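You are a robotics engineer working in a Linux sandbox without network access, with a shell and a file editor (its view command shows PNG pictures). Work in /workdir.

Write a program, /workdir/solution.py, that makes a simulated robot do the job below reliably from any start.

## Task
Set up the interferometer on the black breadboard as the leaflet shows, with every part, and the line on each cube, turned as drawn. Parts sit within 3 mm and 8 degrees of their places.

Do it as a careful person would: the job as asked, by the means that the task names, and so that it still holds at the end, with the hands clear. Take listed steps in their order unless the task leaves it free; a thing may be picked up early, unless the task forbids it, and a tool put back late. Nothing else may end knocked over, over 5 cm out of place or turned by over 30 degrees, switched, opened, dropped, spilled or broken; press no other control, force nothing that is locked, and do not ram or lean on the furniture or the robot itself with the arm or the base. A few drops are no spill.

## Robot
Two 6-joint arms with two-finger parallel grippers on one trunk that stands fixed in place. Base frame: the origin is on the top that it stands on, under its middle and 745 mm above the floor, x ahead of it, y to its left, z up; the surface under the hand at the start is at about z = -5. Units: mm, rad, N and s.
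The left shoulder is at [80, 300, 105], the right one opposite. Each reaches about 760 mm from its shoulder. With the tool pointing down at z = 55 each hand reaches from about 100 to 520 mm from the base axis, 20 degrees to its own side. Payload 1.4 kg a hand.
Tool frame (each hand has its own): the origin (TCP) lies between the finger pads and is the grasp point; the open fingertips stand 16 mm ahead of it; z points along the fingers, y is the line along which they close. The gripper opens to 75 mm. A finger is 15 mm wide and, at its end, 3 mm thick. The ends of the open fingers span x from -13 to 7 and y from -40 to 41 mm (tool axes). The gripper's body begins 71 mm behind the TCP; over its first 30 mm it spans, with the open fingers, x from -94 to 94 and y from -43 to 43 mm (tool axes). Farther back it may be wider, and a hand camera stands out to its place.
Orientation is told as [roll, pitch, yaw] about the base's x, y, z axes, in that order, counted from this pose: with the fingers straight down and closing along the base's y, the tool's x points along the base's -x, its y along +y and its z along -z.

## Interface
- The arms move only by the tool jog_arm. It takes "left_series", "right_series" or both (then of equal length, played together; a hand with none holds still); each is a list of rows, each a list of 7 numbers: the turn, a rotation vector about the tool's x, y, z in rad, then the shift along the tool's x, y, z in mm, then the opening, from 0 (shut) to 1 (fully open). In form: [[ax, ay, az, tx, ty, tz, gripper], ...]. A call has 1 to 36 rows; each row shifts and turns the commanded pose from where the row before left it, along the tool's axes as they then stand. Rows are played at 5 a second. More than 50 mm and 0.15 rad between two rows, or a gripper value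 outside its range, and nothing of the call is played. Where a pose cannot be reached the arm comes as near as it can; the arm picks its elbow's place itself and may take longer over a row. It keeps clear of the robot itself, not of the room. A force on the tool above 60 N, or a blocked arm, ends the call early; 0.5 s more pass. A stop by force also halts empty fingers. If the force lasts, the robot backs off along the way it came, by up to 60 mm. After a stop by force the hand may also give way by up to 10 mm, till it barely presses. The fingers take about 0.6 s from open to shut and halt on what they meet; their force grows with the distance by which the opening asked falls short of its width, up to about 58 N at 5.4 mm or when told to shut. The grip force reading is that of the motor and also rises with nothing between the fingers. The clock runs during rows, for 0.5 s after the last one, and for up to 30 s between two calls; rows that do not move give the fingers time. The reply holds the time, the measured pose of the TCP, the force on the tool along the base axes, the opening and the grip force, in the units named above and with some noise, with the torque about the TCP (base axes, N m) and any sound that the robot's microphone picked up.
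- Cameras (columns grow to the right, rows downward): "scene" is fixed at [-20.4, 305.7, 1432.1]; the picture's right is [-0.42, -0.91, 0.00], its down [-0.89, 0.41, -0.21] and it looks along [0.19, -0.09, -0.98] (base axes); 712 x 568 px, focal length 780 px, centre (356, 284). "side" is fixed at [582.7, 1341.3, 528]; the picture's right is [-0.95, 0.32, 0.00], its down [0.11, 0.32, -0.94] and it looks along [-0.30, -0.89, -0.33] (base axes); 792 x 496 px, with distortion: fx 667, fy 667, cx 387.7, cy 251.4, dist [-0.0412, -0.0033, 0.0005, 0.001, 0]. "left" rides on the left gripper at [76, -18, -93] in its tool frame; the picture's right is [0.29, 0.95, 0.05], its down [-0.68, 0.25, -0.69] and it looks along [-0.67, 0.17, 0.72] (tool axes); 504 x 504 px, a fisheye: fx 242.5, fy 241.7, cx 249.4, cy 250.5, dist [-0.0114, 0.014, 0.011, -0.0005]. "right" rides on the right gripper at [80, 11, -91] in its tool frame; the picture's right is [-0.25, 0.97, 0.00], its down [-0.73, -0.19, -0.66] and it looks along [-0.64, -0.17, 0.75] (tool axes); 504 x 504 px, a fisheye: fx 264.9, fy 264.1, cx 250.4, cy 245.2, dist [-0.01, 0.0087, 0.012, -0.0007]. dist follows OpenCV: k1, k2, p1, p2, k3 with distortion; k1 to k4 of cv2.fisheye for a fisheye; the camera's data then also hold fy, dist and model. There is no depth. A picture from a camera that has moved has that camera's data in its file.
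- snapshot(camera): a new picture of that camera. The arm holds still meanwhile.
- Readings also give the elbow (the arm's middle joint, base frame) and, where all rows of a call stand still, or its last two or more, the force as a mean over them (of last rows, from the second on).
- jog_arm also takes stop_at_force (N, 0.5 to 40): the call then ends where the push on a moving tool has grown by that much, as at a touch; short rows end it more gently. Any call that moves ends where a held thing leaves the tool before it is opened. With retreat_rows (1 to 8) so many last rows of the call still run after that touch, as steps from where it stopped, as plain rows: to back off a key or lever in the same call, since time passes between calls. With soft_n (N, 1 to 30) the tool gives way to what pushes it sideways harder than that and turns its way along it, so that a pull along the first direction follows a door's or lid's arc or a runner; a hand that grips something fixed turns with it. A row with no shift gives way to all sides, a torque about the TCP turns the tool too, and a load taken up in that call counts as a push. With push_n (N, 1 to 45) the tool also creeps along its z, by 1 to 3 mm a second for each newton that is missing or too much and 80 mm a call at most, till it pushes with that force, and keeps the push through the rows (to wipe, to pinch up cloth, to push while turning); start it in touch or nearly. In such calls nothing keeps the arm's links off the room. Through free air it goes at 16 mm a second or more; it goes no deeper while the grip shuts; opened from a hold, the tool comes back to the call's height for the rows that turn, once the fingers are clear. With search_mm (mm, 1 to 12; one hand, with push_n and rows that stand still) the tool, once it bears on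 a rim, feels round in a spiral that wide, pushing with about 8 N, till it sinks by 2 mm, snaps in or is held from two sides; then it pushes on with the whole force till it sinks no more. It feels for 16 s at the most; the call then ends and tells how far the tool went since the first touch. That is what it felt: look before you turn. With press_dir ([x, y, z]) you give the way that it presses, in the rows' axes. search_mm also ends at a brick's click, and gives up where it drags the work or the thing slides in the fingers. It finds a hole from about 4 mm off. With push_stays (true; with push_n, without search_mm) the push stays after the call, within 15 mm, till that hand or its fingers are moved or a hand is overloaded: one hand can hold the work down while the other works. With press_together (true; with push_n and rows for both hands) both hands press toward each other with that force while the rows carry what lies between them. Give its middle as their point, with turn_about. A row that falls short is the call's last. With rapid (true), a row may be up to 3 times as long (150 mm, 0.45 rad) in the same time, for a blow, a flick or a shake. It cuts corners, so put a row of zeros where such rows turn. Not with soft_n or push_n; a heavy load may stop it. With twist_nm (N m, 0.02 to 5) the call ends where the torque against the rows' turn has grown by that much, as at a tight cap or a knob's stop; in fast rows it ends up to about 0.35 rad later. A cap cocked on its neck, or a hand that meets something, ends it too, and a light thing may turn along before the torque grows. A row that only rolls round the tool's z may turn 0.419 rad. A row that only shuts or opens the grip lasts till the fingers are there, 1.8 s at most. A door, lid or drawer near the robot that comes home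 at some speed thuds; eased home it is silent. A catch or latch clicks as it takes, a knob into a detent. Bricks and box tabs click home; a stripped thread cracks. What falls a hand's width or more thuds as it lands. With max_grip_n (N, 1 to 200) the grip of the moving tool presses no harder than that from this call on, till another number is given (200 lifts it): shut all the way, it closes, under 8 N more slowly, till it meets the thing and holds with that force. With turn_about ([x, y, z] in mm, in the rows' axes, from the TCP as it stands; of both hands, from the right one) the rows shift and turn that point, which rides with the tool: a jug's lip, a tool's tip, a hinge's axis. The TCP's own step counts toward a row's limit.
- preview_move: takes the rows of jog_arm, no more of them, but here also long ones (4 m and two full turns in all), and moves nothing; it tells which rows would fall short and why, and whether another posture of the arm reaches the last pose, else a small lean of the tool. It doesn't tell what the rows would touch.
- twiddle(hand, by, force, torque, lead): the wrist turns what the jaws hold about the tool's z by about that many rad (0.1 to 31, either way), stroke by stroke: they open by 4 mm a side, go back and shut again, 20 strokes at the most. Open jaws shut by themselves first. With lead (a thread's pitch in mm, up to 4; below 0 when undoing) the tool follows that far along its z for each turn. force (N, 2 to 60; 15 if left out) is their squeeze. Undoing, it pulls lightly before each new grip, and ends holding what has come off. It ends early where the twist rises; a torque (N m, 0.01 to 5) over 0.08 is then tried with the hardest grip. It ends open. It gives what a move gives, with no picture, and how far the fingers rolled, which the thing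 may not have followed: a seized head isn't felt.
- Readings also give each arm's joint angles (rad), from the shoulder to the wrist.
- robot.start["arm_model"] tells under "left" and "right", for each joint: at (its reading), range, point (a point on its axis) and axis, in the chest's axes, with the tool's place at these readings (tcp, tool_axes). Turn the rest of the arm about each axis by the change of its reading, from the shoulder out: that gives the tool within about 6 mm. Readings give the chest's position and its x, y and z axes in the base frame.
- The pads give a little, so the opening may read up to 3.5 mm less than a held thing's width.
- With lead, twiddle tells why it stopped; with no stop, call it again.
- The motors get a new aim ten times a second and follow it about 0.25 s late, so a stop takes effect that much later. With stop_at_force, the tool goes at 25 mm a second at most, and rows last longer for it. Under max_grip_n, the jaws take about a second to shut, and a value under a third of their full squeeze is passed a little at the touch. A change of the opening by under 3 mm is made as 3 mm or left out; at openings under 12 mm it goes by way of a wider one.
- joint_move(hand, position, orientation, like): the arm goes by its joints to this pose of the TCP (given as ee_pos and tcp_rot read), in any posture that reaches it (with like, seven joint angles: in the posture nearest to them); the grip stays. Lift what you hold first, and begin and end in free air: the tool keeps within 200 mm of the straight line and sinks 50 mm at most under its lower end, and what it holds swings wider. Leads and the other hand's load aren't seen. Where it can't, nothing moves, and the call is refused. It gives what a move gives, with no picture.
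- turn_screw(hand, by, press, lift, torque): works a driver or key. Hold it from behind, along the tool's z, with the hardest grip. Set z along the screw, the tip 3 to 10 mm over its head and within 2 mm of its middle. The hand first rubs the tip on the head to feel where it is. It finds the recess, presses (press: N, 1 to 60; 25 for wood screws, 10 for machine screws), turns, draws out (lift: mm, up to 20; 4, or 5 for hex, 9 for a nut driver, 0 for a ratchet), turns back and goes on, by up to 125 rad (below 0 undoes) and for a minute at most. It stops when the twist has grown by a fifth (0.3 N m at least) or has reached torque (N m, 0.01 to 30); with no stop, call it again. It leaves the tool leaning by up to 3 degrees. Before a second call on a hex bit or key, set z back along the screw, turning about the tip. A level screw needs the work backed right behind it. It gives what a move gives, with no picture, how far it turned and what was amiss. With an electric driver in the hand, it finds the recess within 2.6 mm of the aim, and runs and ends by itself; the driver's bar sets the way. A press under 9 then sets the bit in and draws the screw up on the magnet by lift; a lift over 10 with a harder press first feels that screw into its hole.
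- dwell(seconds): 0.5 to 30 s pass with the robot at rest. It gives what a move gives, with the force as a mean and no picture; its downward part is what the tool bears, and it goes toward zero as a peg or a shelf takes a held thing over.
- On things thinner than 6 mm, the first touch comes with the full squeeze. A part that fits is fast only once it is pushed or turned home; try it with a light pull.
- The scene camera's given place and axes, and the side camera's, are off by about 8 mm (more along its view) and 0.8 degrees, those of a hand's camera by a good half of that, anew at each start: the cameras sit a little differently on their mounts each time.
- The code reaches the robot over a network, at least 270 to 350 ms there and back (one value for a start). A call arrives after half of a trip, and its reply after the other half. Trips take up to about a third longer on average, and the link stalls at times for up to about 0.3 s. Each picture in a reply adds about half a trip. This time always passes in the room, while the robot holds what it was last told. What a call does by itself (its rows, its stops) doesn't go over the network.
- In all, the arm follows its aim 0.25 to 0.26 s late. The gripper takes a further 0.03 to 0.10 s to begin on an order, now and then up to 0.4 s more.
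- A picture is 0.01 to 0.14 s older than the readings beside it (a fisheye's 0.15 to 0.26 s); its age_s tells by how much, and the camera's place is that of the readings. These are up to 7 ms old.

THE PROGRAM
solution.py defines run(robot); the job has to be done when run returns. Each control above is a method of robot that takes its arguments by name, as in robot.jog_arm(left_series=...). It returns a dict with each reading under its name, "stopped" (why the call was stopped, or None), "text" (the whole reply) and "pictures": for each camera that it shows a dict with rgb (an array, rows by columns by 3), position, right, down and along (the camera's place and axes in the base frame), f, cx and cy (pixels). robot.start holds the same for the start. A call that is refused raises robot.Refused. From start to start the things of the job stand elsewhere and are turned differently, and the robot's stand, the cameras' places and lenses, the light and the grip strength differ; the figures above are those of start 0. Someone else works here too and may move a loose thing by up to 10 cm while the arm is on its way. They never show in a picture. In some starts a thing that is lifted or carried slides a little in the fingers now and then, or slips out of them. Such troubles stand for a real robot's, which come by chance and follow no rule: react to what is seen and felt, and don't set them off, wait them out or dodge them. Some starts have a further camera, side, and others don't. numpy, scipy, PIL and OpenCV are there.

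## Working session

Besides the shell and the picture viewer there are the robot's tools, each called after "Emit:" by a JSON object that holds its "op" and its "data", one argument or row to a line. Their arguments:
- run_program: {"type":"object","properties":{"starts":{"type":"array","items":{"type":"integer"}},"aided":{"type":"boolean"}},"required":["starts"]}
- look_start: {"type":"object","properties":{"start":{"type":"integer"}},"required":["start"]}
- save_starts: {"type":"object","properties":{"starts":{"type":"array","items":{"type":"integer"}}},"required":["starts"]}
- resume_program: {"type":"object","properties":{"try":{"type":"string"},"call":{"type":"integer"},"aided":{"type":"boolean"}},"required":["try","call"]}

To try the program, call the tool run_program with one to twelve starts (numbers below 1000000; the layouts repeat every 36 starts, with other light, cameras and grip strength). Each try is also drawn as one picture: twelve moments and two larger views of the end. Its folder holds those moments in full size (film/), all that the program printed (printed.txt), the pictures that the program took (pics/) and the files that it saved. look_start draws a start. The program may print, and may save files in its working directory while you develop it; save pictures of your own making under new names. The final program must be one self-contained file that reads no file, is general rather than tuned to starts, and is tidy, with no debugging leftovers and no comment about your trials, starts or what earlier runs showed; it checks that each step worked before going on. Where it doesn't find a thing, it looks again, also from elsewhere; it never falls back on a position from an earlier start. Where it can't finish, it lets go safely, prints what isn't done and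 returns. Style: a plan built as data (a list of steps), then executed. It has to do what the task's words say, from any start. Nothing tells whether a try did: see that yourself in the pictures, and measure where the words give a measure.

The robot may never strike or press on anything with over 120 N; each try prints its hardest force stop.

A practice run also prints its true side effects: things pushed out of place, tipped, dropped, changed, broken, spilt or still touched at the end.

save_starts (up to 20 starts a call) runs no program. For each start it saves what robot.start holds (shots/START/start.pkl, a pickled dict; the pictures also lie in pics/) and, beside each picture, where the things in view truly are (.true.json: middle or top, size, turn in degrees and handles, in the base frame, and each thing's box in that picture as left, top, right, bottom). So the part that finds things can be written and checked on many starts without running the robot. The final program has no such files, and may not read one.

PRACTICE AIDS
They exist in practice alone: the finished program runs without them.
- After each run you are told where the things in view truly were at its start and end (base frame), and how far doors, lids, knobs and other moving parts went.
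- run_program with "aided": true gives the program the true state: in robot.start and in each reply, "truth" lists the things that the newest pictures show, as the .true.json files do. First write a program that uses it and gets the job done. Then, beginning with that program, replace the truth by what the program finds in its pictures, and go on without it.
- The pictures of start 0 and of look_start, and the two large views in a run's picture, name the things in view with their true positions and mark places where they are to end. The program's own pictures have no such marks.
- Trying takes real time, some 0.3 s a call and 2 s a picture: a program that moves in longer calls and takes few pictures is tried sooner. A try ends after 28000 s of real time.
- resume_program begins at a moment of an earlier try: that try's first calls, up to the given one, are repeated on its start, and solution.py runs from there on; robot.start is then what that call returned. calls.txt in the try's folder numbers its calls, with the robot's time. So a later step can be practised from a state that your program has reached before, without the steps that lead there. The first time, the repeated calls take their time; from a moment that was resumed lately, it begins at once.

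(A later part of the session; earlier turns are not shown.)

Emit:
{"op": "run_program", "data": {
  "starts": [2003,2040,2085,2122]
}}

```text
start 2003: the program ran to its end; ended at 1076 s after 531 calls; force stops 0; side effects: none; picture: runs/056_start2003/film.png
truly, at the start (base frame, mm): diode laser middle [463.0, 78.0, 45.0], turned 92.0 degrees; expander lens middle [249.0, 538.0, 46.0], turned -125.0 degrees; cube platform middle [423.0, 258.0, 33.0], turned 63.0 degrees; cube platform middle [254.0, -136.0, 33.0], turned -110.0 degrees; steering mirror middle [453.0, 341.0, 46.0], turned 66.0 degrees; steering mirror middle [516.0, 464.0, 46.0], turned -3.0 degrees; phase plate holder middle [465.0, -160.0, 32.0], turned -84.0 degrees; fringe screen middle [316.0, 444.0, 54.0], turned 74.0 degrees; beam trap middle [171.0, -124.0, 45.0], turned 175.0 degrees; beam splitter cube middle [328.0, -228.0, 13.0], turned -59.0 degrees; beam splitter cube middle [285.0, -187.0, 13.0], turned -5.0 degrees; phase plate middle [365.0, -171.0, 29.0], turned -101.0 degrees; objective cell middle [417.0, -292.0, 9.0], turned -78.0 degrees; cage rod middle [385.0, -398.0, 67.0], turned -88.0 degrees; cage rod middle [429.0, -397.0, 67.0], turned -88.0 degrees; target cell middle [363.0, -269.0, 9.0], turned -145.0 degrees
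truly, at the end (base frame, mm): diode laser middle [198.0, 339.0, 63.0], turned -88.0 degrees; expander lens middle [201.0, 274.0, 64.0], turned -177.0 degrees; cube platform middle [203.0, 208.0, 51.0], turned 0.0 degrees; cube platform middle [302.0, 78.0, 51.0], turned -88.0 degrees; steering mirror middle [206.0, 72.0, 64.0], turned 138.0 degrees; steering mirror middle [299.0, 213.0, 64.0], turned -43.0 degrees; phase plate holder middle [299.0, 144.0, 50.0], turned -178.0 degrees; fringe screen middle [304.0, 11.0, 67.0], turned 2.0 degrees; beam trap middle [367.0, 80.0, 62.0], turned -87.0 degrees; beam splitter cube middle [203.0, 207.0, 92.0], turned 90.0 degrees; beam splitter cube middle [302.0, 77.0, 92.0], turned -88.0 degrees; phase plate middle [298.0, 144.0, 95.0], turned -178.0 degrees; cage plate middle [194.0, -712.0, 5.0], turned -32.0 degrees; cage base middle [266.0, -591.0, 11.0], turned -74.0 degrees; cage rod middle [296.0, -401.0, 67.0], turned -88.0 degrees; cage rod middle [340.0, -400.0, 67.0], turned -88.0 degrees
All parts are seated as drawn.

start 2040: the program ran to its end; ended at 1094 s after 519 calls; force stops 0; side effects: none; picture: runs/056_start2040/film.png
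truly, at the start (base frame, mm): diode laser middle [454.0, 64.0, 40.0], turned 25.0 degrees; expander lens middle [472.0, 310.0, 41.0], turned 45.0 degrees; cube platform middle [238.0, -351.0, 28.0], turned 160.0 degrees; cube platform middle [327.0, 325.0, 28.0], turned 125.0 degrees; steering mirror middle [469.0, -41.0, 41.0], turned 111.0 degrees; steering mirror middle [170.0, 76.0, 41.0], turned -168.0 degrees; phase plate holder middle [435.0, -172.0, 27.0], turned -153.0 degrees; fringe screen middle [360.0, 240.0, 49.0], turned -96.0 degrees; beam trap middle [149.0, -171.0, 39.0], turned -58.0 degrees; beam splitter cube middle [518.0, -270.0, 8.0], turned 24.0 degrees; beam splitter cube middle [516.0, -90.0, 8.0], turned 40.0 degrees; phase plate middle [388.0, -354.0, 24.0], turned 99.0 degrees; post stand middle [360.0, 240.0, 9.0], turned -106.0 degrees; phase plate stand middle [388.0, -354.0, 3.0], turned -81.0 degrees; post stand middle [332.0, -247.0, 9.0], turned -88.0 degrees; objective cell middle [412.0, -461.0, 3.0], turned -63.0 degrees
truly, at the end (base frame, mm): diode laser middle [246.0, 151.0, 58.0], turned -93.0 degrees; expander lens middle [245.0, 85.0, 59.0], turned -2.0 degrees; cube platform middle [335.0, -117.0, 46.0], turned 0.0 degrees; cube platform middle [243.0, 18.0, 46.0], turned 0.0 degrees; steering mirror middle [339.0, 19.0, 59.0], turned -45.0 degrees; steering mirror middle [238.0, -117.0, 59.0], turned 133.0 degrees; phase plate holder middle [336.0, -50.0, 45.0], turned 180.0 degrees; fringe screen middle [333.0, -184.0, 62.0], turned 179.0 degrees; beam trap middle [400.0, -118.0, 57.0], turned -91.0 degrees; beam splitter cube middle [334.0, -117.0, 87.0], turned -89.0 degrees; beam splitter cube middle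 [243.0, 18.0, 87.0], turned 90.0 degrees; phase plate middle [337.0, -50.0, 90.0], turned 180.0 degrees; lamp puck middle [232.0, -532.0, 8.0], turned -36.0 degrees; cage rod middle [298.0, -632.0, 61.0], turned -85.0 degrees; cage rod middle [342.0, -628.0, 61.0], turned -85.0 degrees; cage rod middle [385.0, -624.0, 61.0], turned -85.0 degrees
All parts are seated as drawn.

start 2085: the program ran to its end; ended at 1647 s after 776 calls; force stops 0; side effects: none; picture: runs/056_start2085/film.png
truly, at the start (base frame, mm): diode laser middle [327.0, -503.0, 46.0], turned 139.0 degrees; expander lens middle [193.0, -224.0, 47.0], turned 36.0 degrees; cube platform middle [409.0, 191.0, 34.0], turned -40.0 degrees; cube platform middle [103.0, 97.0, 34.0], turned 59.0 degrees; steering mirror middle [443.0, -137.0, 47.0], turned -89.0 degrees; steering mirror middle [466.0, -262.0, 47.0], turned -104.0 degrees; phase plate holder middle [423.0, -79.0, 33.0], turned -143.0 degrees; fringe screen middle [325.0, 110.0, 55.0], turned 85.0 degrees; beam trap middle [297.0, 69.0, 45.0], turned 146.0 degrees; beam splitter cube middle [337.0, -589.0, 14.0], turned -119.0 degrees; beam splitter cube middle [553.0, -401.0, 14.0], turned -52.0 degrees; phase plate middle [408.0, -476.0, 30.0], turned 124.0 degrees; lamp puck middle [217.0, -677.0, 16.0], turned -56.0 degrees; target cell middle [321.0, -680.0, 9.0], turned -87.0 degrees; objective cell middle [364.0, -647.0, 9.0], turned -139.0 degrees; cage rod middle [333.0, -774.0, 73.0], turned -66.0 degrees
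truly, at the end (base frame, mm): diode laser middle [215.0, 5.0, 63.0], turned -85.0 degrees; expander lens middle [219.0, -61.0, 65.0], turned 4.0 degrees; cube platform middle [223.0, -128.0, 52.0], turned -177.0 degrees; cube platform middle [325.0, -256.0, 52.0], turned -88.0 degrees; steering mirror middle [319.0, -120.0, 65.0], turned -41.0 degrees; steering mirror middle [229.0, -264.0, 65.0], turned 138.0 degrees; phase plate holder middle [321.0, -189.0, 51.0], turned -177.0 degrees; fringe screen middle [329.0, -322.0, 68.0], turned 4.0 degrees; beam trap middle [391.0, -252.0, 63.0], turned -87.0 degrees; beam splitter cube middle [222.0, -128.0, 93.0], turned -87.0 degrees; beam splitter cube middle [324.0, -256.0, 93.0], turned 92.0 degrees; phase plate middle [320.0, -189.0, 96.0], turned -177.0 degrees; lamp puck middle [217.0, -677.0, 16.0], turned -56.0 degrees; target cell middle [321.0, -680.0, 9.0], turned -87.0 degrees; cage rod middle [333.0, -774.0, 73.0], turned -66.0 degrees; objective cell middle [364.0, -647.0, 9.0], turned -139.0 degrees
Setback: the platform isn't where it was expected.
All parts are seated as drawn.

start 2122: the program ran to its end; ended at 1371 s after 639 calls; force stops 0; side effects: none; picture: runs/056_start2122/film.png
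truly, at the start (base frame, mm): diode laser middle [463.0, 173.0, 34.0], turned 161.0 degrees; expander lens middle [185.0, 91.0, 36.0], turned 148.0 degrees; cube platform middle [227.0, -214.0, 23.0], turned 147.0 degrees; cube platform middle [-2.0, -98.0, 23.0], turned -23.0 degrees; steering mirror middle [538.0, 158.0, 36.0], turned 162.0 degrees; steering mirror middle [455.0, 80.0, 36.0], turned 36.0 degrees; phase plate holder middle [399.0, 361.0, 22.0], turned -15.0 degrees; fringe screen middle [356.0, 449.0, 43.0], turned 77.0 degrees; beam trap middle [423.0, -241.0, 34.0], turned 23.0 degrees; beam splitter cube middle [505.0, -14.0, 4.0], turned -24.0 degrees; beam splitter cube middle [299.0, -187.0, 4.0], turned 180.0 degrees; phase plate middle [361.0, -239.0, 19.0], turned 96.0 degrees; phase plate stand middle [361.0, -239.0, -1.0], turned -84.0 degrees; objective cell middle [345.0, -360.0, 0.0], turned -115.0 degrees; cage rod middle [294.0, -450.0, 64.0], turned -84.0 degrees; target cell middle [259.0, -371.0, 0.0], turned -155.0 degrees
truly, at the end (base frame, mm): diode laser middle [270.0, 305.0, 51.0], turned -97.0 degrees; expander lens middle [263.0, 243.0, 53.0], turned 175.0 degrees; cube platform middle [257.0, 179.0, 40.0], turned 171.0 degrees; cube platform middle [333.0, 44.0, 40.0], turned -6.0 degrees; steering mirror middle [347.0, 172.0, 53.0], turned -51.0 degrees; steering mirror middle [242.0, 51.0, 53.0], turned 129.0 degrees; phase plate holder middle [339.0, 107.0, 39.0], turned -6.0 degrees; fringe screen middle [326.0, -19.0, 56.0], turned -5.0 degrees; beam trap middle [395.0, 37.0, 51.0], turned -98.0 degrees; beam splitter cube middle [257.0, 178.0, 79.0], turned -99.0 degrees; beam splitter cube middle [333.0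, 44.0, 79.0], turned -96.0 degrees; phase plate middle [340.0, 107.0, 82.0], turned -6.0 degrees; cage rod middle [150.0, -464.0, 64.0], turned -84.0 degrees; cage rod middle [198.0, -460.0, 64.0], turned -84.0 degrees; cage rod middle [246.0, -455.0, 64.0], turned -84.0 degrees; cage plate middle [127.0, -774.0, -3.0], turned -105.0 degrees
Setback: the cube isn't where it was expected.
All parts are seated as drawn.
```

```bash
cd /workdir && cmp solution.py final_056.py && cat > ends.txt <<'EOF'
2003 198 339 63 -88 201 274 64 -177 203 208 51 0 302 78 51 -88 206 72 64 138 299 213 64 -43 299 144 50 -178 304 11 67 2 367 80 62 -87 203 207 92 90 302 77 92 -88 298 144 95 -178
2040 246 151 58 -93 245 85 59 -2 335 -117 46 0 243 18 46 0 339 19 59 -45 238 -117 59 133 336 -50 45 180 333 -184 62 179 400 -118 57 -91 334 -117 87 -89 243 18 87 90 337 -50 90 180
2085 215 5 63 -85 219 -61 65 4 223 -128 52 -177 325 -256 52 -88 319 -120 65 -41 229 -264 65 138 321 -189 51 -177 329 -322 68 4 391 -252 63 -87 222 -128 93 -87 324 -256 93 92 320 -189 96 -177
2122 270 305 51 -97 263 243 53 175 257 179 40 171 333 44 40 -6 347 172 53 -51 242 51 53 129 339 107 39 -6 326 -19 56 -5 395 37 51 -98 257 178 79 -99 333 44 79 -96 340 107 82 -6
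EOF
python3 judge.py
```

```text
2003 scale 1.067 max xy 1.0 mm max z 0.4 mm max turn 2.2 deg [ 0  1 -2  0  1  0  0  0  1 -2  0  0]
2040 scale 1.070 max xy 1.3 mm max z 0.4 mm max turn 2.1 deg [-2 -1  1  1  1 -1  1  0  0  2  1  1]
2085 scale 1.072 max xy 0.9 mm max z 0.6 mm max turn 1.5 deg [ 1  0 -1 -2  0 -1 -1  0 -1 -1 -2 -1]
2122 scale 1.017 max xy 1.2 mm max z 0.5 mm max turn 3.2 deg [-1  1 -3  0  0  0  0  1 -2 -3  0  0]
```

Emit:
{"op": "run_program", "data": {
  "starts": [2163,2204,2244,2288]
}}

```text
start 2163: the program ran to its end; ended at 1012 s after 505 calls; force stops 0; side effects: none; picture: runs/057_start2163/film.png
truly, at the start (base frame, mm): diode laser middle [419.0, -4.0, 41.0], turned 111.0 degrees; expander lens middle [181.0, -510.0, 42.0], turned 35.0 degrees; cube platform middle [269.0, -483.0, 29.0], turned -146.0 degrees; cube platform middle [165.0, -52.0, 29.0], turned -162.0 degrees; steering mirror middle [480.0, -403.0, 42.0], turned -129.0 degrees; steering mirror middle [412.0, -147.0, 42.0], turned 120.0 degrees; phase plate holder middle [70.0, -68.0, 28.0], turned -158.0 degrees; fringe screen middle [308.0, 92.0, 50.0], turned -3.0 degrees; beam trap middle [383.0, 218.0, 40.0], turned 22.0 degrees; beam splitter cube middle [472.0, -323.0, 9.0], turned 15.0 degrees; beam splitter cube middle [342.0, -506.0, 9.0], turned -142.0 degrees; phase plate middle [452.0, -207.0, 25.0], turned -140.0 degrees; phase plate stand middle [452.0, -207.0, 4.0], turned 40.0 degrees; post stand middle [319.0, -414.0, 22.0], turned -87.0 degrees; post stand middle [309.0, 92.0, 11.0], turned -78.0 degrees; leaflet middle [635.0, -155.0, 132.0], turned -87.0 degrees
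truly, at the end (base frame, mm): diode laser middle [207.0, -11.0, 58.0], turned -87.0 degrees; expander lens middle [210.0, -76.0, 60.0], turned -177.0 degrees; cube platform middle [312.0, -270.0, 47.0], turned -86.0 degrees; cube platform middle [214.0, -142.0, 47.0], turned -177.0 degrees; steering mirror middle [308.0, -136.0, 60.0], turned -43.0 degrees; steering mirror middle [218.0, -276.0, 60.0], turned 137.0 degrees; phase plate holder middle [309.0, -204.0, 46.0], turned -176.0 degrees; fringe screen middle [316.0, -336.0, 63.0], turned 3.0 degrees; beam trap middle [378.0, -266.0, 58.0], turned -88.0 degrees; beam splitter cube middle [313.0, -269.0, 88.0], turned 94.0 degrees; beam splitter cube middle [213.0, -142.0, 87.0], turned -87.0 degrees; phase plate middle [310.0, -204.0, 91.0], turned -177.0 degrees; lamp puck middle [216.0, -689.0, 12.0], turned -118.0 degrees; cage rod middle [327.0, -786.0, 68.0], turned -89.0 degrees; post stand middle [319.0, -414.0, 22.0], turned -87.0 degrees
All parts are seated as drawn.

start 2204: the program ran to its end; ended at 1234 s after 612 calls; force stops 0; side effects: none; picture: runs/057_start2204/film.png
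truly, at the start (base frame, mm): diode laser middle [423.0, -372.0, 36.0], turned -69.0 degrees; expander lens middle [440.0, 8.0, 37.0], turned -179.0 degrees; cube platform middle [257.0, 389.0, 25.0], turned -140.0 degrees; cube platform middle [402.0, 119.0, 25.0], turned 117.0 degrees; steering mirror middle [262.0, -292.0, 37.0], turned 160.0 degrees; steering mirror middle [286.0, -237.0, 37.0], turned 9.0 degrees; phase plate holder middle [491.0, 351.0, 24.0], turned -167.0 degrees; fringe screen middle [334.0, 272.0, 44.0], turned -40.0 degrees; beam trap middle [428.0, 243.0, 35.0], turned 75.0 degrees; beam splitter cube middle [407.0, -256.0, 7.0], turned 136.0 degrees; beam splitter cube middle [25.0, -103.0, 7.0], turned -53.0 degrees; phase plate middle [360.0, -315.0, 21.0], turned 92.0 degrees; phase plate stand middle [360.0, -315.0, 2.0], turned -88.0 degrees; post stand middle [334.0, 272.0, 8.0], turned -86.0 degrees; post stand middle [404.0, -184.0, 8.0], turned -82.0 degrees; objective cell middle [454.0, -485.0, 3.0], turned -84.0 degrees
truly, at the end (base frame, mm): diode laser middle [221.0, 178.0, 52.0], turned -87.0 degrees; expander lens middle [222.0, 118.0, 53.0], turned -179.0 degrees; cube platform middle [311.0, -62.0, 41.0], turned 90.0 degrees; cube platform middle [223.0, 57.0, 41.0], turned 2.0 degrees; steering mirror middle [224.0, -67.0, 53.0], turned 135.0 degrees; steering mirror middle [310.0, 61.0, 53.0], turned -44.0 degrees; phase plate holder middle [310.0, -2.0, 40.0], turned -179.0 degrees; fringe screen middle [312.0, -124.0, 56.0], turned 0.0 degrees; beam trap middle [371.0, -61.0, 52.0], turned -88.0 degrees; beam splitter cube middle [223.0, 57.0, 79.0], turned -88.0 degrees; beam splitter cube middle [311.0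, -62.0, 79.0], turned 90.0 degrees; phase plate middle [310.0, -1.0, 82.0], turned -179.0 degrees; cage rod middle [274.0, -574.0, 62.0], turned -74.0 degrees; lamp puck middle [209.0, -476.0, 10.0], turned -48.0 degrees; cage rod middle [316.0, -562.0, 62.0], turned -74.0 degrees; cage rod middle [359.0, -549.0, 62.0], turned -74.0 degrees
Setback: the left arm was stopped: stopped in row 8 (left hand): the held thing left the tool; the commanded pose is now the measured one.
Setback: the fingers didn't close on the screen.
All parts are seated as drawn.

start 2244: the program ran to its end; ended at 1031 s after 490 calls; force stops 0; side effects: none; picture: runs/057_start2244/film.png
truly, at the start (base frame, mm): diode laser middle [451.0, -355.0, 42.0], turned 34.0 degrees; expander lens middle [73.0, -423.0, 43.0], turned 148.0 degrees; cube platform middle [165.0, -57.0, 30.0], turned 154.0 degrees; cube platform middle [439.0, -2.0, 30.0], turned 140.0 degrees; steering mirror middle [67.0, -98.0, 43.0], turned 49.0 degrees; steering mirror middle [202.0, -201.0, 43.0], turned 53.0 degrees; phase plate holder middle [165.0, -557.0, 29.0], turned -172.0 degrees; fringe screen middle [378.0, 65.0, 51.0], turned 174.0 degrees; beam trap middle [503.0, -134.0, 41.0], turned -42.0 degrees; beam splitter cube middle [431.0, -527.0, 10.0], turned -112.0 degrees; beam splitter cube middle [518.0, -370.0, 10.0], turned 118.0 degrees; phase plate middle [362.0, -534.0, 26.0], turned 68.0 degrees; post stand middle [365.0, -446.0, 23.0], turned 92.0 degrees; leaflet middle [646.0, -204.0, 133.0], turned -86.0 degrees; post stand middle [378.0, 65.0, 12.0], turned -88.0 degrees; phase plate stand middle [362.0, -534.0, 5.0], turned -112.0 degrees
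truly, at the end (base frame, mm): diode laser middle [229.0, -40.0, 59.0], turned -88.0 degrees; expander lens middle [233.0, -105.0, 61.0], turned -177.0 degrees; cube platform middle [237.0, -171.0, 48.0], turned -177.0 degrees; cube platform middle [336.0, -298.0, 48.0], turned 94.0 degrees; steering mirror middle [331.0, -164.0, 61.0], turned -42.0 degrees; steering mirror middle [242.0, -305.0, 61.0], turned 139.0 degrees; phase plate holder middle [332.0, -232.0, 47.0], turned -176.0 degrees; fringe screen middle [340.0, -364.0, 64.0], turned -177.0 degrees; beam trap middle [401.0, -294.0, 59.0], turned -86.0 degrees; beam splitter cube middle [336.0, -298.0, 88.0], turned -86.0 degrees; beam splitter cube middle [237.0, -171.0, 88.0], turned -86.0 degrees; phase plate middle [332.0, -232.0, 92.0], turned -176.0 degrees; lamp puck middle [276.0, -732.0, 12.0], turned -79.0 degrees; phase plate stand middle [362.0, -534.0, 5.0], turned -112.0 degrees; cage rod middle [337.0, -807.0, 63.0], turned -63.0 degrees; post stand middle [365.0, -446.0, 23.0], turned 92.0 degrees
All parts are seated as drawn.

start 2288: the program ran to its end; ended at 1201 s after 599 calls; force stops 0; side effects: none; picture: runs/057_start2288/film.png
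truly, at the start (base frame, mm): diode laser middle [434.0, 137.0, 41.0], turned -119.0 degrees; expander lens middle [219.0, 366.0, 43.0], turned -158.0 degrees; cube platform middle [216.0, -165.0, 31.0], turned 41.0 degrees; cube platform middle [451.0, -18.0, 31.0], turned 179.0 degrees; steering mirror middle [357.0, -459.0, 43.0], turned 63.0 degrees; steering mirror middle [342.0, -195.0, 43.0], turned -18.0 degrees; phase plate holder middle [204.0, 119.0, 29.0], turned 19.0 degrees; fringe screen middle [330.0, 270.0, 50.0], turned -24.0 degrees; beam trap middle [166.0, -37.0, 41.0], turned 34.0 degrees; beam splitter cube middle [157.0, -164.0, 12.0], turned -3.0 degrees; beam splitter cube middle [346.0, -314.0, 12.0], turned -155.0 degrees; phase plate middle [425.0, -366.0, 27.0], turned 76.0 degrees; post stand middle [330.0, 270.0, 13.0], turned -77.0 degrees; post stand middle [341.0, -256.0, 13.0], turned -89.0 degrees; phase plate stand middle [425.0, -366.0, 7.0], turned -104.0 degrees; objective cell middle [476.0, -469.0, 8.0], turned -114.0 degrees
truly, at the end (base frame, mm): diode laser middle [246.0, 139.0, 58.0], turned -89.0 degrees; expander lens middle [247.0, 79.0, 59.0], turned 179.0 degrees; cube platform middle [249.0, 17.0, 47.0], turned -88.0 degrees; cube platform middle [338.0, -104.0, 47.0], turned -179.0 degrees; steering mirror middle [250.0, -108.0, 59.0], turned 136.0 degrees; steering mirror middle [337.0, 21.0, 59.0], turned -43.0 degrees; phase plate holder middle [337.0, -43.0, 46.0], turned 2.0 degrees; fringe screen middle [339.0, -166.0, 62.0], turned -178.0 degrees; beam trap middle [398.0, -103.0, 57.0], turned -89.0 degrees; beam splitter cube middle [337.0, -105.0, 85.0], turned 91.0 degrees; beam splitter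 cube middle [248.0, 18.0, 85.0], turned -88.0 degrees; phase plate middle [337.0, -43.0, 88.0], turned -178.0 degrees; cage rod middle [259.0, -614.0, 70.0], turned -106.0 degrees; cage rod middle [304.0, -627.0, 70.0], turned -106.0 degrees; lamp puck middle [250.0, -525.0, 15.0], turned -121.0 degrees; cage rod middle [349.0, -640.0, 70.0], turned -106.0 degrees
All parts are seated as drawn.
```

```bash
cd /workdir && cmp solution.py final_056.py && { grep -q '^2163' ends.txt || cat >> ends.txt <<'EOF'
2163 207 -11 58 -87 210 -76 60 -177 312 -270 47 -86 214 -142 47 -177 308 -136 60 -43 218 -276 60 137 309 -204 46 -176 316 -336 63 3 378 -266 58 -88 313 -269 88 94 213 -142 87 -87 310 -204 91 -177
2204 221 178 52 -87 222 118 53 -179 311 -62 41 90 223 57 41 2 224 -67 53 135 310 61 53 -44 310 -2 40 -179 312 -124 56 0 371 -61 52 -88 223 57 79 -88 311 -62 79 90 310 -1 82 -179
2244 229 -40 59 -88 233 -105 61 -177 237 -171 48 -177 336 -298 48 94 331 -164 61 -42 242 -305 61 139 332 -232 47 -176 340 -364 64 -177 401 -294 59 -86 336 -298 88 -86 237 -171 88 -86 332 -232 92 -176
2288 246 139 58 -89 247 79 59 179 249 17 47 -88 338 -104 47 -179 250 -108 59 136 337 21 59 -43 337 -43 46 2 339 -166 62 -178 398 -103 57 -89 337 -105 85 91 248 18 85 -88 337 -43 88 -178
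EOF
}; python3 judge.py | tail -4
```

```text
2163 scale 1.059 max xy 0.8 mm max z 0.7 mm max turn 1.1 deg [ 0  0  1  0 -1 -1  1  0 -1  1  0  0]
2204 scale 0.974 max xy 0.8 mm max z 0.6 mm max turn 1.7 deg [ 2  0 -1  1 -1  0  0 -1  1  1 -1  0]
2244 scale 1.057 max xy 0.5 mm max z 0.6 mm max turn 1.1 deg [-1  0  0  1  0  1  1  0  1  1  1  1]
2288 scale 0.987 max xy 1.1 mm max z 0.5 mm max turn 2.2 deg [ 0 -2  1  0  0  1  1  1  0  0  1  1]
```

Emit:
{"op": "run_program", "data": {
  "starts": [2319,2367,2385,2442]
}}

```text
start 2319: the program ran to its end; ended at 1307 s after 626 calls; force stops 0; side effects: none; picture: runs/058_start2319/film.png
truly, at the start (base frame, mm): diode laser middle [464.0, -62.0, 32.0], turned 135.0 degrees; expander lens middle [250.0, -473.0, 34.0], turned -36.0 degrees; cube platform middle [251.0, 324.0, 22.0], turned 173.0 degrees; cube platform middle [466.0, 310.0, 22.0], turned 133.0 degrees; steering mirror middle [114.0, -3.0, 34.0], turned 36.0 degrees; steering mirror middle [501.0, -131.0, 34.0], turned 153.0 degrees; phase plate holder middle [80.0, 120.0, 21.0], turned 102.0 degrees; fringe screen middle [326.0, 191.0, 41.0], turned -62.0 degrees; beam trap middle [490.0, 31.0, 32.0], turned 126.0 degrees; beam splitter cube middle [513.0, -302.0, 3.0], turned -91.0 degrees; beam splitter cube middle [328.0, -384.0, 3.0], turned 149.0 degrees; phase plate middle [482.0, -377.0, 18.0], turned 53.0 degrees; post stand middle [337.0, -304.0, 15.0], turned -75.0 degrees; post stand middle [326.0, 191.0, 5.0], turned -94.0 degrees; phase plate stand middle [482.0, -377.0, -1.0], turned -125.0 degrees; objective cell middle [380.0, -511.0, 0.0], turned -86.0 degrees
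truly, at the end (base frame, mm): diode laser middle [247.0, 101.0, 49.0], turned -92.0 degrees; expander lens middle [243.0, 42.0, 50.0], turned -2.0 degrees; cube platform middle [318.0, -145.0, 38.0], turned -3.0 degrees; cube platform middle [240.0, -20.0, 38.0], turned 86.0 degrees; steering mirror middle [327.0, -22.0, 50.0], turned -48.0 degrees; steering mirror middle [231.0, -143.0, 50.0], turned 132.0 degrees; phase plate holder middle [322.0, -85.0, 37.0], turned 177.0 degrees; fringe screen middle [315.0, -206.0, 53.0], turned 177.0 degrees; beam trap middle [378.0, -149.0, 48.0], turned -91.0 degrees; beam splitter cube middle [241.0, -20.0, 75.0], turned 86.0 degrees; beam splitter cube middle [319.0, -146.0, 75.0], turned -93.0 degrees; phase plate middle [322.0, -85.0, 78.0], turned -3.0 degrees; lamp puck middle [149.0, -554.0, 5.0], turned -146.0 degrees; cage rod middle [243.0, -637.0, 61.0], turned -106.0 degrees; cage rod middle [287.0, -650.0, 61.0], turned -106.0 degrees; target cell middle [258.0, -532.0, 0.0], turned -137.0 degrees
All parts are seated as drawn.

start 2367: the program ran to its end; ended at 19 s after 5 calls; force stops 0; side effects: none; picture: runs/058_start2367/film.png
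truly, at the start (base frame, mm): diode laser middle [338.0, 196.0, 34.0], turned -83.0 degrees; expander lens middle [432.0, 481.0, 35.0], turned 76.0 degrees; cube platform middle [42.0, 691.0, 23.0], turned -3.0 degrees; cube platform middle [279.0, 309.0, 23.0], turned 141.0 degrees; steering mirror middle [471.0, 556.0, 35.0], turned -68.0 degrees; steering mirror middle [383.0, 100.0, 35.0], turned 11.0 degrees; phase plate holder middle [70.0, 640.0, 22.0], turned 163.0 degrees; fringe screen middle [365.0, 737.0, 42.0], turned -54.0 degrees; beam trap middle [318.0, 882.0, 34.0], turned 151.0 degrees; beam splitter cube middle [146.0, 209.0, 5.0], turned 54.0 degrees; beam splitter cube middle [220.0, 98.0, 5.0], turned -92.0 degrees; phase plate middle [421.0, 349.0, 20.0], turned -74.0 degrees; post stand middle [382.0, 273.0, 7.0], turned -91.0 degrees; phase plate stand middle [421.0, 349.0, 1.0], turned 106.0 degrees; head plate middle [434.0, -366.0, 2.0], turned -77.0 degrees; cage plate middle [324.0, -336.0, -1.0], turned -107.0 degrees
truly, at the end (base frame, mm): diode laser middle [338.0, 196.0, 34.0], turned -83.0 degrees; expander lens middle [432.0, 481.0, 35.0], turned 76.0 degrees; cube platform middle [42.0, 691.0, 23.0], turned -3.0 degrees; cube platform middle [279.0, 309.0, 23.0], turned 141.0 degrees; steering mirror middle [471.0, 556.0, 35.0], turned -68.0 degrees; steering mirror middle [383.0, 100.0, 35.0], turned 11.0 degrees; phase plate holder middle [70.0, 640.0, 22.0], turned 163.0 degrees; fringe screen middle [365.0, 737.0, 42.0], turned -54.0 degrees; beam trap middle [318.0, 882.0, 34.0], turned 151.0 degrees; beam splitter cube middle [146.0, 209.0, 5.0], turned 54.0 degrees; beam splitter cube middle [220.0, 98.0,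 5.0], turned -92.0 degrees; phase plate middle [421.0, 349.0, 20.0], turned -74.0 degrees; cage plate middle [171.0, -377.0, -1.0], turned -68.0 degrees
Giving up: the breadboard isn't in sight.
Not done: the platform at (-25, -75), the platform at (100, 12.5), the plate holder at (37.5, 12.5), the trap at (100, 75), the screen at (162.5, 12.5), the lens at (-87.5, -75), the laser at (-150, -75), the mirror at (100, -75), the mirror at (-25, 12.5), the plate at (37.5, 12.5), the cube at (100, 12.5), the cube at (-25, -75).

start 2385: the program ran to its end; ended at 1233 s after 596 calls; force stops 0; side effects: none; picture: runs/058_start2385/film.png
truly, at the start (base frame, mm): diode laser middle [398.0, 211.0, 31.0], turned -102.0 degrees; expander lens middle [418.0, 6.0, 33.0], turned 62.0 degrees; cube platform middle [347.0, -139.0, 21.0], turned -72.0 degrees; cube platform middle [591.0, -215.0, 21.0], turned 68.0 degrees; steering mirror middle [144.0, 16.0, 33.0], turned 32.0 degrees; steering mirror middle [371.0, 377.0, 33.0], turned -25.0 degrees; phase plate holder middle [177.0, 201.0, 20.0], turned 1.0 degrees; fringe screen middle [288.0, 294.0, 39.0], turned -136.0 degrees; beam trap middle [114.0, -108.0, 31.0], turned -94.0 degrees; beam splitter cube middle [382.0, -357.0, 3.0], turned 107.0 degrees; beam splitter cube middle [461.0, -103.0, 3.0], turned 123.0 degrees; phase plate middle [313.0, -291.0, 18.0], turned 99.0 degrees; phase plate stand middle [313.0, -291.0, -1.0], turned -81.0 degrees; post stand middle [288.0, 294.0, 5.0], turned -83.0 degrees; post stand middle [329.0, -206.0, 5.0], turned -86.0 degrees; target cell middle [343.0, -408.0, 0.0], turned -84.0 degrees
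truly, at the end (base frame, mm): diode laser middle [221.0, 178.0, 47.0], turned -88.0 degrees; expander lens middle [225.0, 120.0, 48.0], turned -177.0 degrees; cube platform middle [229.0, 62.0, 37.0], turned -175.0 degrees; cube platform middle [319.0, -50.0, 37.0], turned -176.0 degrees; steering mirror middle [235.0, -57.0, 48.0], turned 138.0 degrees; steering mirror middle [313.0, 69.0, 48.0], turned -42.0 degrees; phase plate holder middle [315.0, 9.0, 36.0], turned 3.0 degrees; fringe screen middle [323.0, -109.0, 51.0], turned -177.0 degrees; beam trap middle [376.0, -46.0, 47.0], turned -86.0 degrees; beam splitter cube middle [319.0, -51.0, 73.0], turned 94.0 degrees; beam splitter cube middle [229.0, 62.0, 73.0], turned 95.0 degrees; phase plate middle [315.0, 9.0, 76.0], turned -176.0 degrees; cage rod middle [294.0, -537.0, 60.0], turned -97.0 degrees; cage rod middle [339.0, -543.0, 60.0], turned -97.0 degrees; lamp puck middle [241.0, -427.0, 5.0], turned -99.0 degrees; cage rod middle [384.0, -549.0, 60.0], turned -97.0 degrees
Setback: the platform isn't where it was expected.
All parts are seated as drawn.

start 2442: the program ran to its end; ended at 1017 s after 492 calls; force stops 0; side effects: none; picture: runs/058_start2442/film.png
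truly, at the start (base frame, mm): diode laser middle [445.0, -22.0, 31.0], turned 3.0 degrees; expander lens middle [609.0, -411.0, 33.0], turned 82.0 degrees; cube platform middle [221.0, 194.0, 21.0], turned -23.0 degrees; cube platform middle [519.0, -264.0, 21.0], turned 2.0 degrees; steering mirror middle [510.0, -28.0, 33.0], turned 124.0 degrees; steering mirror middle [236.0, -467.0, 33.0], turned -159.0 degrees; phase plate holder middle [144.0, -453.0, 20.0], turned -69.0 degrees; fringe screen middle [266.0, 71.0, 39.0], turned 53.0 degrees; beam trap middle [428.0, 197.0, 31.0], turned -59.0 degrees; beam splitter cube middle [557.0, -205.0, 4.0], turned 107.0 degrees; beam splitter cube middle [242.0, -226.0, 4.0], turned 59.0 degrees; phase plate middle [340.0, -522.0, 18.0], turned 107.0 degrees; post stand middle [394.0, -399.0, 5.0], turned -82.0 degrees; phase plate stand middle [340.0, -522.0, -1.0], turned -73.0 degrees; post stand middle [266.0, 71.0, 5.0], turned -93.0 degrees; leaflet middle [678.0, -118.0, 117.0], turned -82.0 degrees
truly, at the end (base frame, mm): diode laser middle [264.0, -36.0, 47.0], turned -85.0 degrees; expander lens middle [270.0, -93.0, 48.0], turned -172.0 degrees; cube platform middle [277.0, -151.0, 37.0], turned -83.0 degrees; cube platform middle [371.0, -257.0, 37.0], turned 6.0 degrees; steering mirror middle [288.0, -268.0, 48.0], turned 143.0 degrees; steering mirror middle [359.0, -139.0, 48.0], turned -37.0 degrees; phase plate holder middle [365.0, -199.0, 36.0], turned 7.0 degrees; fringe screen middle [377.0, -314.0, 51.0], turned 7.0 degrees; beam trap middle [428.0, -250.0, 47.0], turned -81.0 degrees; beam splitter cube middle [277.0, -151.0, 72.0], turned -83.0 degrees; beam splitter cube middle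 [371.0, -258.0, 72.0], turned -84.0 degrees; phase plate middle [365.0, -199.0, 75.0], turned -173.0 degrees; lamp puck middle [304.0, -632.0, 6.0], turned -115.0 degrees; cage rod middle [302.0, -777.0, 61.0], turned -59.0 degrees; cage rod middle [341.0, -754.0, 61.0], turned -59.0 degrees; phase plate stand middle [341.0, -520.0, -1.0], turned -74.0 degrees
All parts are seated as drawn.
```

```bash
cd /workdir && cat >> ends.txt <<'EOF'
2319 247 101 49 -92 243 42 50 -2 318 -145 38 -3 240 -20 38 86 327 -22 50 -48 231 -143 50 132 322 -85 37 177 315 -206 53 177 378 -149 48 -91 241 -20 75 86 319 -146 75 -93 322 -85 78 -3
2385 221 178 47 -88 225 120 48 -177 229 62 37 -175 319 -50 37 -176 235 -57 48 138 313 69 48 -42 315 9 36 3 323 -109 51 -177 376 -46 47 -86 319 -51 73 94 229 62 73 95 315 9 76 -176
2442 264 -36 47 -85 270 -93 48 -172 277 -151 37 -83 371 -257 37 6 288 -268 48 143 359 -139 48 -37 365 -199 36 7 377 -314 51 7 428 -250 47 -81 277 -151 72 -83 371 -258 72 -84 365 -199 75 -173
EOF
python3 judge.py | tail -3; cp ends.txt ends_056.txt; cat runs/058_start2367/calls.txt; ls runs/058_start2367/pics; sed -n 1,74p src/i_bench.py; sed -n 23,52p src/e_board.py; sed -n 58,82p src/e_board.py; sed -n 133,147p src/e_board.py
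```

```text
2319 scale 0.973 max xy 1.0 mm max z 0.4 mm max turn 2.2 deg [ 1  1  0 -1  0  0  0  0  2 -1  0  0]
2385 scale 0.940 max xy 1.0 mm max z 0.4 mm max turn 1.8 deg [-2 -1  1  0 -1 -1 -1 -1  0  0  1  0]
2442 scale 0.930 max xy 1.1 mm max z 0.5 mm max turn 2.5 deg [-2  1  0 -1  1  1  0  0  2  0 -1  0]
1 5.3 s jog_arm
2 10.8 s jog_arm
3 11.1 s snapshot
4 14.8 s snapshot
5 18.2 s snapshot
000_left.json
000_left.png
000_right.json
000_right.png
000_scene.json
000_scene.png
000_side.json
000_side.png
005_scene.json
005_scene.png
006_scene.json
006_scene.png
007_scene.json
007_scene.png
# ---------------------------------------------------------------- the bench

HOLDER_TOP, HOLDER_FLOOR = 38, 4
HOLDER = Shape(pillar((0, HOLDER_TOP), 12.5, "black"), box(10, (-21, -12), (22, 32), "black"))
HOLDERS = [(-150, -75), (-87.5, -75), (-25, -75), (100, -75), (-25, 12.5), (37.5, 12.5), (100, 12.5),
           (162.5, 12.5), (100, 75)]
# How far a stand lifts the parts that come in one.
STAND_FLOORS = {"screen": 4, "plate": 5}


def spread_out(points, count):
    """Indices of some of the points, as far from each other as can be."""
    chosen = [norm(points - points.mean(0), axis=1).argmin()]
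    while len(chosen) < min(count, len(points)):
        chosen.append(norm(points[:, None] - points[chosen], axis=2).min(1).argmax())
    return chosen


class Part:
    def __init__(self, kind, pose):
        self.kind, self.pose = kind, pose
        self.has_post = "steel" in kind.shape.paints

    @property
    def fallen(self):
        return lean_of(self.pose) > 0.3


class Bench:
    """The arms, the board and the things around them, as far as they have been measured."""

    def __init__(self, robot):
        self.robot = robot
        self.arms = [Arm(robot, hand) for hand in ("left", "right")]
        self.scene_pose = camera_pose(robot.start["pictures"]["scene"])
        self.overviews = [View(robot.start["pictures"]["scene"], self.scene_pose)]
        self.views, self.parts, self.failed_grips = [], [], []
        self.board, self.size, self.table, self.backdrop = None, 1.0, 0.0, None

    def overview(self):
        view = View(self.robot.snapshot(camera="scene")["pictures"]["scene"], self.scene_pose)
        self.views, self.overviews = [view], self.overviews[:2] + [view]
        return view

    def fold_arms(self):
        for arm in self.arms:
            arm.asked_opening = FULL_OPENING
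            arm.follow(eased(np.array([arm.angles, np.r_[arm.angles[0], arm.rest[1:]], arm.rest])))

    def park(self, room, but=None):
        """Fold the arms out of the way; one that is hemmed in rises first."""
        for arm in 3 * self.arms:
            if arm is not but and np.abs(arm.angles - arm.rest).max() > 0.1:
                try:
                    arm.travel(room, arm.rest)
                except Trouble:
                    arm.rise(50)

    def visit(self, arm, q):
        """Bring the open hand to a viewpoint, if it has a way there."""
        self.park(self.blind_room, but=arm)
        arm.asked_opening = FULL_OPENING
        try:
            arm.travel(self.blind_room, q)
        except Trouble:
            return False
        return True

    def on_board(self, T):
        return rescaled(inv(self.board) @ T, 1 / self.size)

    def holder_gap(self, part):
        return norm(self.on_board(part.pose)[:2, 3] - HOLDERS, axis=1).min()

def redness(image):
    """How much redder than its surroundings each pixel is."""
    image = np.float32(image)
    red = (image[..., 0] - image[..., 1]) / (image[..., 0] + image[..., 1] + 20)
    return cv2.GaussianBlur(red, (0, 0), 1.2) - cv2.blur(red, (25, 25))


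class BoardImage:
    """A picture redrawn onto the board's plane, with the rings of the holes found in it."""

    STEP = 0.7
    CORNER = np.array([-260.0, -170.0])
    POINTS = on_plane(np.stack(np.meshgrid(np.arange(-260, 260, STEP),
                                           np.arange(-170, 170, STEP)), -1)).astype(np.float32)

    def __init__(self, view, camera):
        self.lens, self.to_camera = view.lens, inv(camera).astype(np.float32)
        self.rgb = sample(view.rgb, self.pixels(self.POINTS), cv2.INTER_CUBIC)
        r = np.hypot(*np.mgrid[-10:11, -10:11]) * self.STEP
        ring = np.float32(np.exp(-(r - 3.1) ** 2 / 1.6) - 0.6 * np.exp(-r ** 2 / 4.5))
        fit = np.pad(cv2.matchTemplate(np.float32(self.rgb[..., 1]), ring, cv2.TM_CCOEFF_NORMED), 10)
        i, j = np.nonzero((fit == cv2.dilate(fit, np.ones((15, 15)))) & (fit > 0.5) & (fit < 0.999))
        self.strength = fit[i, j]
        self.rings = self.CORNER + self.STEP * np.c_[
            j + peak_offset(fit[i, j - 1], fit[i, j], fit[i, j + 1]),
            i + peak_offset(fit[i - 1, j], fit[i, j], fit[i + 1, j])]

    def pixels(self, points):
        return self.lens.project(points @ self.to_camera[:3, :3].T + self.to_camera[:3, 3])

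def grow_lattice(rings, strength):
    """Number the rings that form a square lattice: (mask of those rings, map to numbers)."""
    z = rings[:, 0] + 1j * rings[:, 1]
    apart = z[None] - z[:, None]
    next_to = np.abs(np.abs(apart) - PITCH) < 5.5
    best = np.zeros(len(rings), bool), None
    for seed in np.argsort(-next_to.sum(1).clip(0, 4) - strength)[:6]:
        steps = apart[seed][next_to[seed]]
        if not len(steps):
            continue
        cells = apart[seed] / (np.median(np.abs(steps)) * np.exp(0.25j * np.angle(np.sum(steps ** 4))))
        cells, H = np.c_[cells.real, cells.imag], None
        for reach in (1.6, 2.5, 4, 6, 9, 20):
            ok = (norm(cells - cells.round(), axis=1) < 0.15) & (norm(cells, axis=1) < reach)
            if ok.sum() < 4:
                break
            H = cv2.findHomography(rings[ok], cells[ok].round())[0] if ok.sum() >= 12 else None
            if H is None:
                affine = np.linalg.lstsq(np.c_[rings[ok], np.ones(ok.sum())], cells[ok].round(), None)
                H = np.vstack([affine[0].T, EZ])
            cells = warp(H, rings)
        if H is not None and ok.sum() > best[0].sum() and abs(np.linalg.det(H)) > 1e-5:
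            best = ok, H
    return best

def find_board(view):
    """Rough poses of the board in an overhead view, from its red beam lines; best first."""
    step, corner, height = 2.0, np.array([-50.0, -800.0]), 8.0
    xy = np.stack(np.meshgrid(np.arange(400), np.arange(850)), -1) * step + corner
    image = sample(view.rgb, view.project(on_plane(xy) + EZ * height))
    lines = cv2.GaussianBlur(np.clip(redness(image), -0.02, 0.06), (0, 0), 1.5)
    found = []
    for yaw, size in grid(np.arange(0, 360, 3) * DEG, (0.93, 0.98, 1.03, 1.08)):
        template = np.zeros((191, 191), np.float32)
        u, v = (apply(spin(EZ, yaw), on_plane(BEAM))[:, :2] * size / step + 95).round().astype(int).T
        template[v, u] = 1
        _, top, _, place = cv2.minMaxLoc(cv2.matchTemplate(lines, template, cv2.TM_CCORR))
        found.append((top, upright([*(corner + step * np.add(place, 95)), height], yaw), size))
    return [entry[1:] for entry in sorted(found, key=lambda entry: -entry[0])[:6]]
```

View /workdir/runs/058_start2367/pics/005_scene.png

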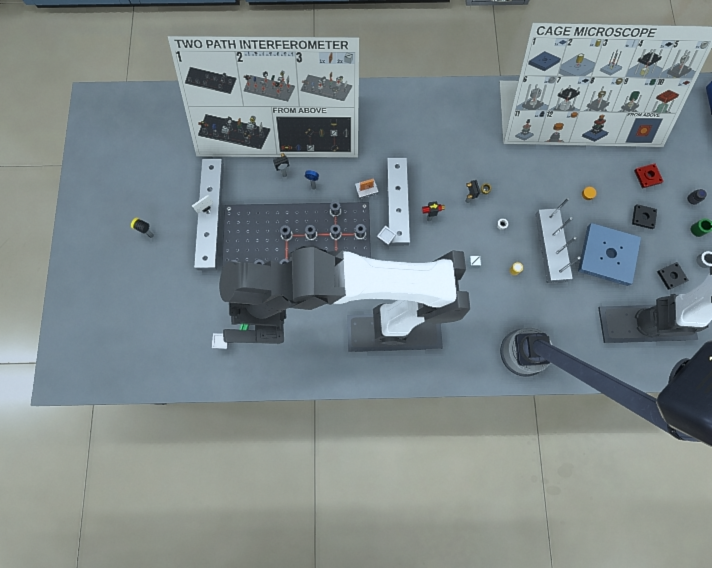

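```bash
cd /workdir && grep -n "    def " src/i_bench.py | tr '\n' ' '; echo; awk '/def sight_board|def find_board|def locate_board|def board_from|def calibrate|def rough/{p=1} p{print; n++} n>95{exit}' src/i_bench.py; grep -n "overviews\|\.rest\b" src/*.py | cut -c1-170
```

```text
20:    def __init__(self, kind, pose): 25:    def fallen(self): 32:    def __init__(self, robot): 40:    def overview(self): 45:    def fold_arms(self): 50:    def park(self, room, but=None): 59:    def visit(self, arm, q): 69:    def on_board(self, T): 72:    def holder_gap(self, part): 75:    def drift(self, view): 82:    def set_board(self, board, size): 88:    def room(self, without=None): 105:    def middle(self, part): 108:    def mark(self, part): 111:    def outlines(self, part): 114:    def views_of(self, part, count=4): 117:    def find_board(self): 128:    def board_viewpoints(self, arm, count): 137:    def calibrate(self): 164:    def work_area(self): 172:    def survey(self, points, times, least): 181:        def count(seen, direction): 203:    def places(self, cells): 207:    def standing(self, kind, cells): 214:    def lumps(self, kind, cells): 226:    def lying(self, kind, cells): 243:    def presence(self, part, views): 247:    def unexplained(self): 256:    def novelty(self, part): 261:    def merit(self, part): 271:    def overlap(self, part, other): 275:    def admit(self, found): 283:    def take_stock(self, cells): 286:    def missing(self): 289:    def spots(self, cells): 295:    def find_parts(self): 301:    def is_borne(self, part): 308:    def search(self, cells): 318:    def confirm(self, part): 332:    def around(self, part, radius): 335:    def is_laden(self, part): 340:    def align_with(self, part): 346:    def look_again(self, doubted=()): 366:    def free_berths(self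, part, room): 
    def find_board(self):
        """Find the board roughly; returns how the scene camera sees it."""
        for _ in range(3):
            view = self.overview()
            for board, size in find_board(view):
                sighting = sight_board(view, rescaled(inv(board) @ view.T, 1 / size))
                if sighting:
                    self.set_board(board, size)
                    return sighting
        raise Trouble("the breadboard isn't in sight")

    def board_viewpoints(self, arm, count):
        """Joint angles, unlike each other, from which the hand's camera sees many holes well."""
        holes = apply(self.board, on_plane(grid(range(-7, 8), range(-3, 4))) * PITCH * self.size)
        shown, eyes = arm.would_see(arm.viewpoints, holes)
        offsets = holes - eyes
        q = arm.viewpoints[np.sum(shown & (np.sum(offsets ** 2, 2) < -480 * offsets[..., 2]), 1) >= 22]
        q = q[arm.risk(self.blind_room, q) == 0]
        return sorted(q[spread_out(q, count)], key=lambda angles: angles[5]) if len(q) >= count else []

    def calibrate(self):
        """Measure the board and the errors of the arms and cameras. An arm that can't see it stays idle."""
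        from_above = self.find_board()
        taken = []
        for arm in self.arms:
            for q in self.board_viewpoints(arm, 14):
                if self.visit(arm, q):
                    view = arm.look()
                    taken.append((arm, arm.angles, view, sight_board(view, self.on_board(view.T))))
        self.park(self.blind_room)
        sightings = [(arm.hand, q, seen) for arm, q, _, seen in taken if seen]
        self.arms = [arm for arm in self.arms if sum(hand == arm.hand for hand, _, _ in sightings) >= 6]
        if not self.arms:
            raise Trouble("the hands' cameras don't make out the breadboard")
        board, size, misfit = calibrate({arm.hand: arm.model for arm in self.arms}, sightings, self.board, self.size)
        if misfit > 4:
            raise Trouble("the arms' readings don't agree with their pictures")
        measured = board @ rescaled(from_above.camera, size)
        self.scene_pose = fuse(self.scene_pose, SCENE_NOISE, measured, from_above.spread)
        for view in self.overviews:
            view.T = self.scene_pose
        for arm, q, view, _ in taken:
            view.T = arm.model.tool(q) @ arm.model.mount
            self.views += [view] if arm in self.arms else []
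        self.set_board(board, size)

    @cached_property
    def work_area(self):
        """The cells on the table that an arm can reach."""
        table = cv2.morphologyEx(np.uint8(self.backdrop[1] == 0), cv2.MORPH_CLOSE, disc(130),
                                 borderType=cv2.BORDER_REPLICATE)
        reach = np.min([norm(CELLS[..., :2] - arm.foot[:2, 3], axis=-1) for arm in self.arms], 0)
        return (((cv2.dilate(table, disc(60)) > 0) | (reach < 200)) & (reach < 700)
                & (self.backdrop[0] < 2 * BOARD_THICK))

    def survey(self, points, times, least):
        """Take close pictures until no further one would show at least so many points that lack some."""
        points = np.float32(points)
        shown, eyes = (np.concatenate(c) for c in zip(*[arm.would_see(arm.viewpoints, points) for arm in self.arms]))
        owners = [(arm, q) for arm in self.arms for q in arm.viewpoints]
        worth = shown * sight(eyes, points) * ramp(norm(points - eyes, axis=2), 440, 230)
        directions = unit(points - eyes)
        lacking, chosen = np.full(len(points), times), []

        def count(seen, direction):
            lacking[seen] -= 1
            worth[(np.einsum("vpk,pk->vp", directions, direction) > 0.93) & seen] = 0

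        for view in self.views:
            eye = np.float32(view.T[:3, 3])
            count(view.shows(points) & (norm(points - eye, axis=1) < 400 * sight(eye, points)), unit(points - eye))
        for _ in range(400):
            gains = worth @ np.float32(lacking > 0)
            best = gains.argmax()
            if gains[best] < least or len(chosen) >= 24:
                break
            arm, q = owners[best]
            if arm.risk(self.blind_room, q, hand_points(FULL_OPENING, arm.model.mount)) == 0:
                chosen.append((arm, q))
                count(worth[best] > 0.2, directions[best])
            worth[best] = 0
        for arm, q in sorted(chosen, key=lambda entry: (entry[0].side, -entry[0].side * entry[1][0])):
            if self.visit(arm, q):
                view = arm.look()
                self.views.append(view.at(self.drift(view) @ view.T))

    def places(self, cells):
        """Points on the table, or on the board where that lies."""
        return CELLS[cells] + np.outer(self.table + self.backdrop[0][cells], EZ)

    def standing(self, kind, cells):
        """Parts of a kind that may stand on these cells."""
        places = self.places(cells) + EZ * self.size * STAND_FLOORS.get(kind.name, 0)
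        for place in scan(kind, self.size, self.views, places, 6):
            views = nearest_views(self.views, place + EZ * self.size * kind.mark.centre[2], 6)
            yield Part(kind, fit_resting(kind, self.size, views, standing_turns(kind), place, 4))
src/h_arm.py:44:        self.rest = np.array([95 * self.side, -14, -10, 72, 0, 0]) * DEG
src/i_bench.py:36:        self.overviews = [View(robot.start["pictures"]["scene"], self.scene_pose)]
src/i_bench.py:42:        self.views, self.overviews = [view], self.overviews[:2] + [view]
src/i_bench.py:48:            arm.follow(eased(np.array([arm.angles, np.r_[arm.angles[0], arm.rest[1:]], arm.rest])))
src/i_bench.py:53:            if arm is not but and np.abs(arm.angles - arm.rest).max() > 0.1:
src/i_bench.py:55:                    arm.travel(room, arm.rest)
src/i_bench.py:85:        self.backdrop = backdrop([self.overviews[0], self.overviews[-1]], board, size, self.table)
src/i_bench.py:156:        for view in self.overviews:
src/i_bench.py:220:        overview = self.overviews[-1]
src/i_bench.py:249:        overview = self.overviews[-1]
src/i_bench.py:254:        return overview.changes(self.overviews[1]) * (cv2.dilate(known, np.ones((5, 5))) == 0)
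src/i_bench.py:259:        return sample(self.unexplained(), self.overviews[-1].project(skin)).mean()
src/i_bench.py:349:        changes = self.overviews[-1].changes(self.overview())
```

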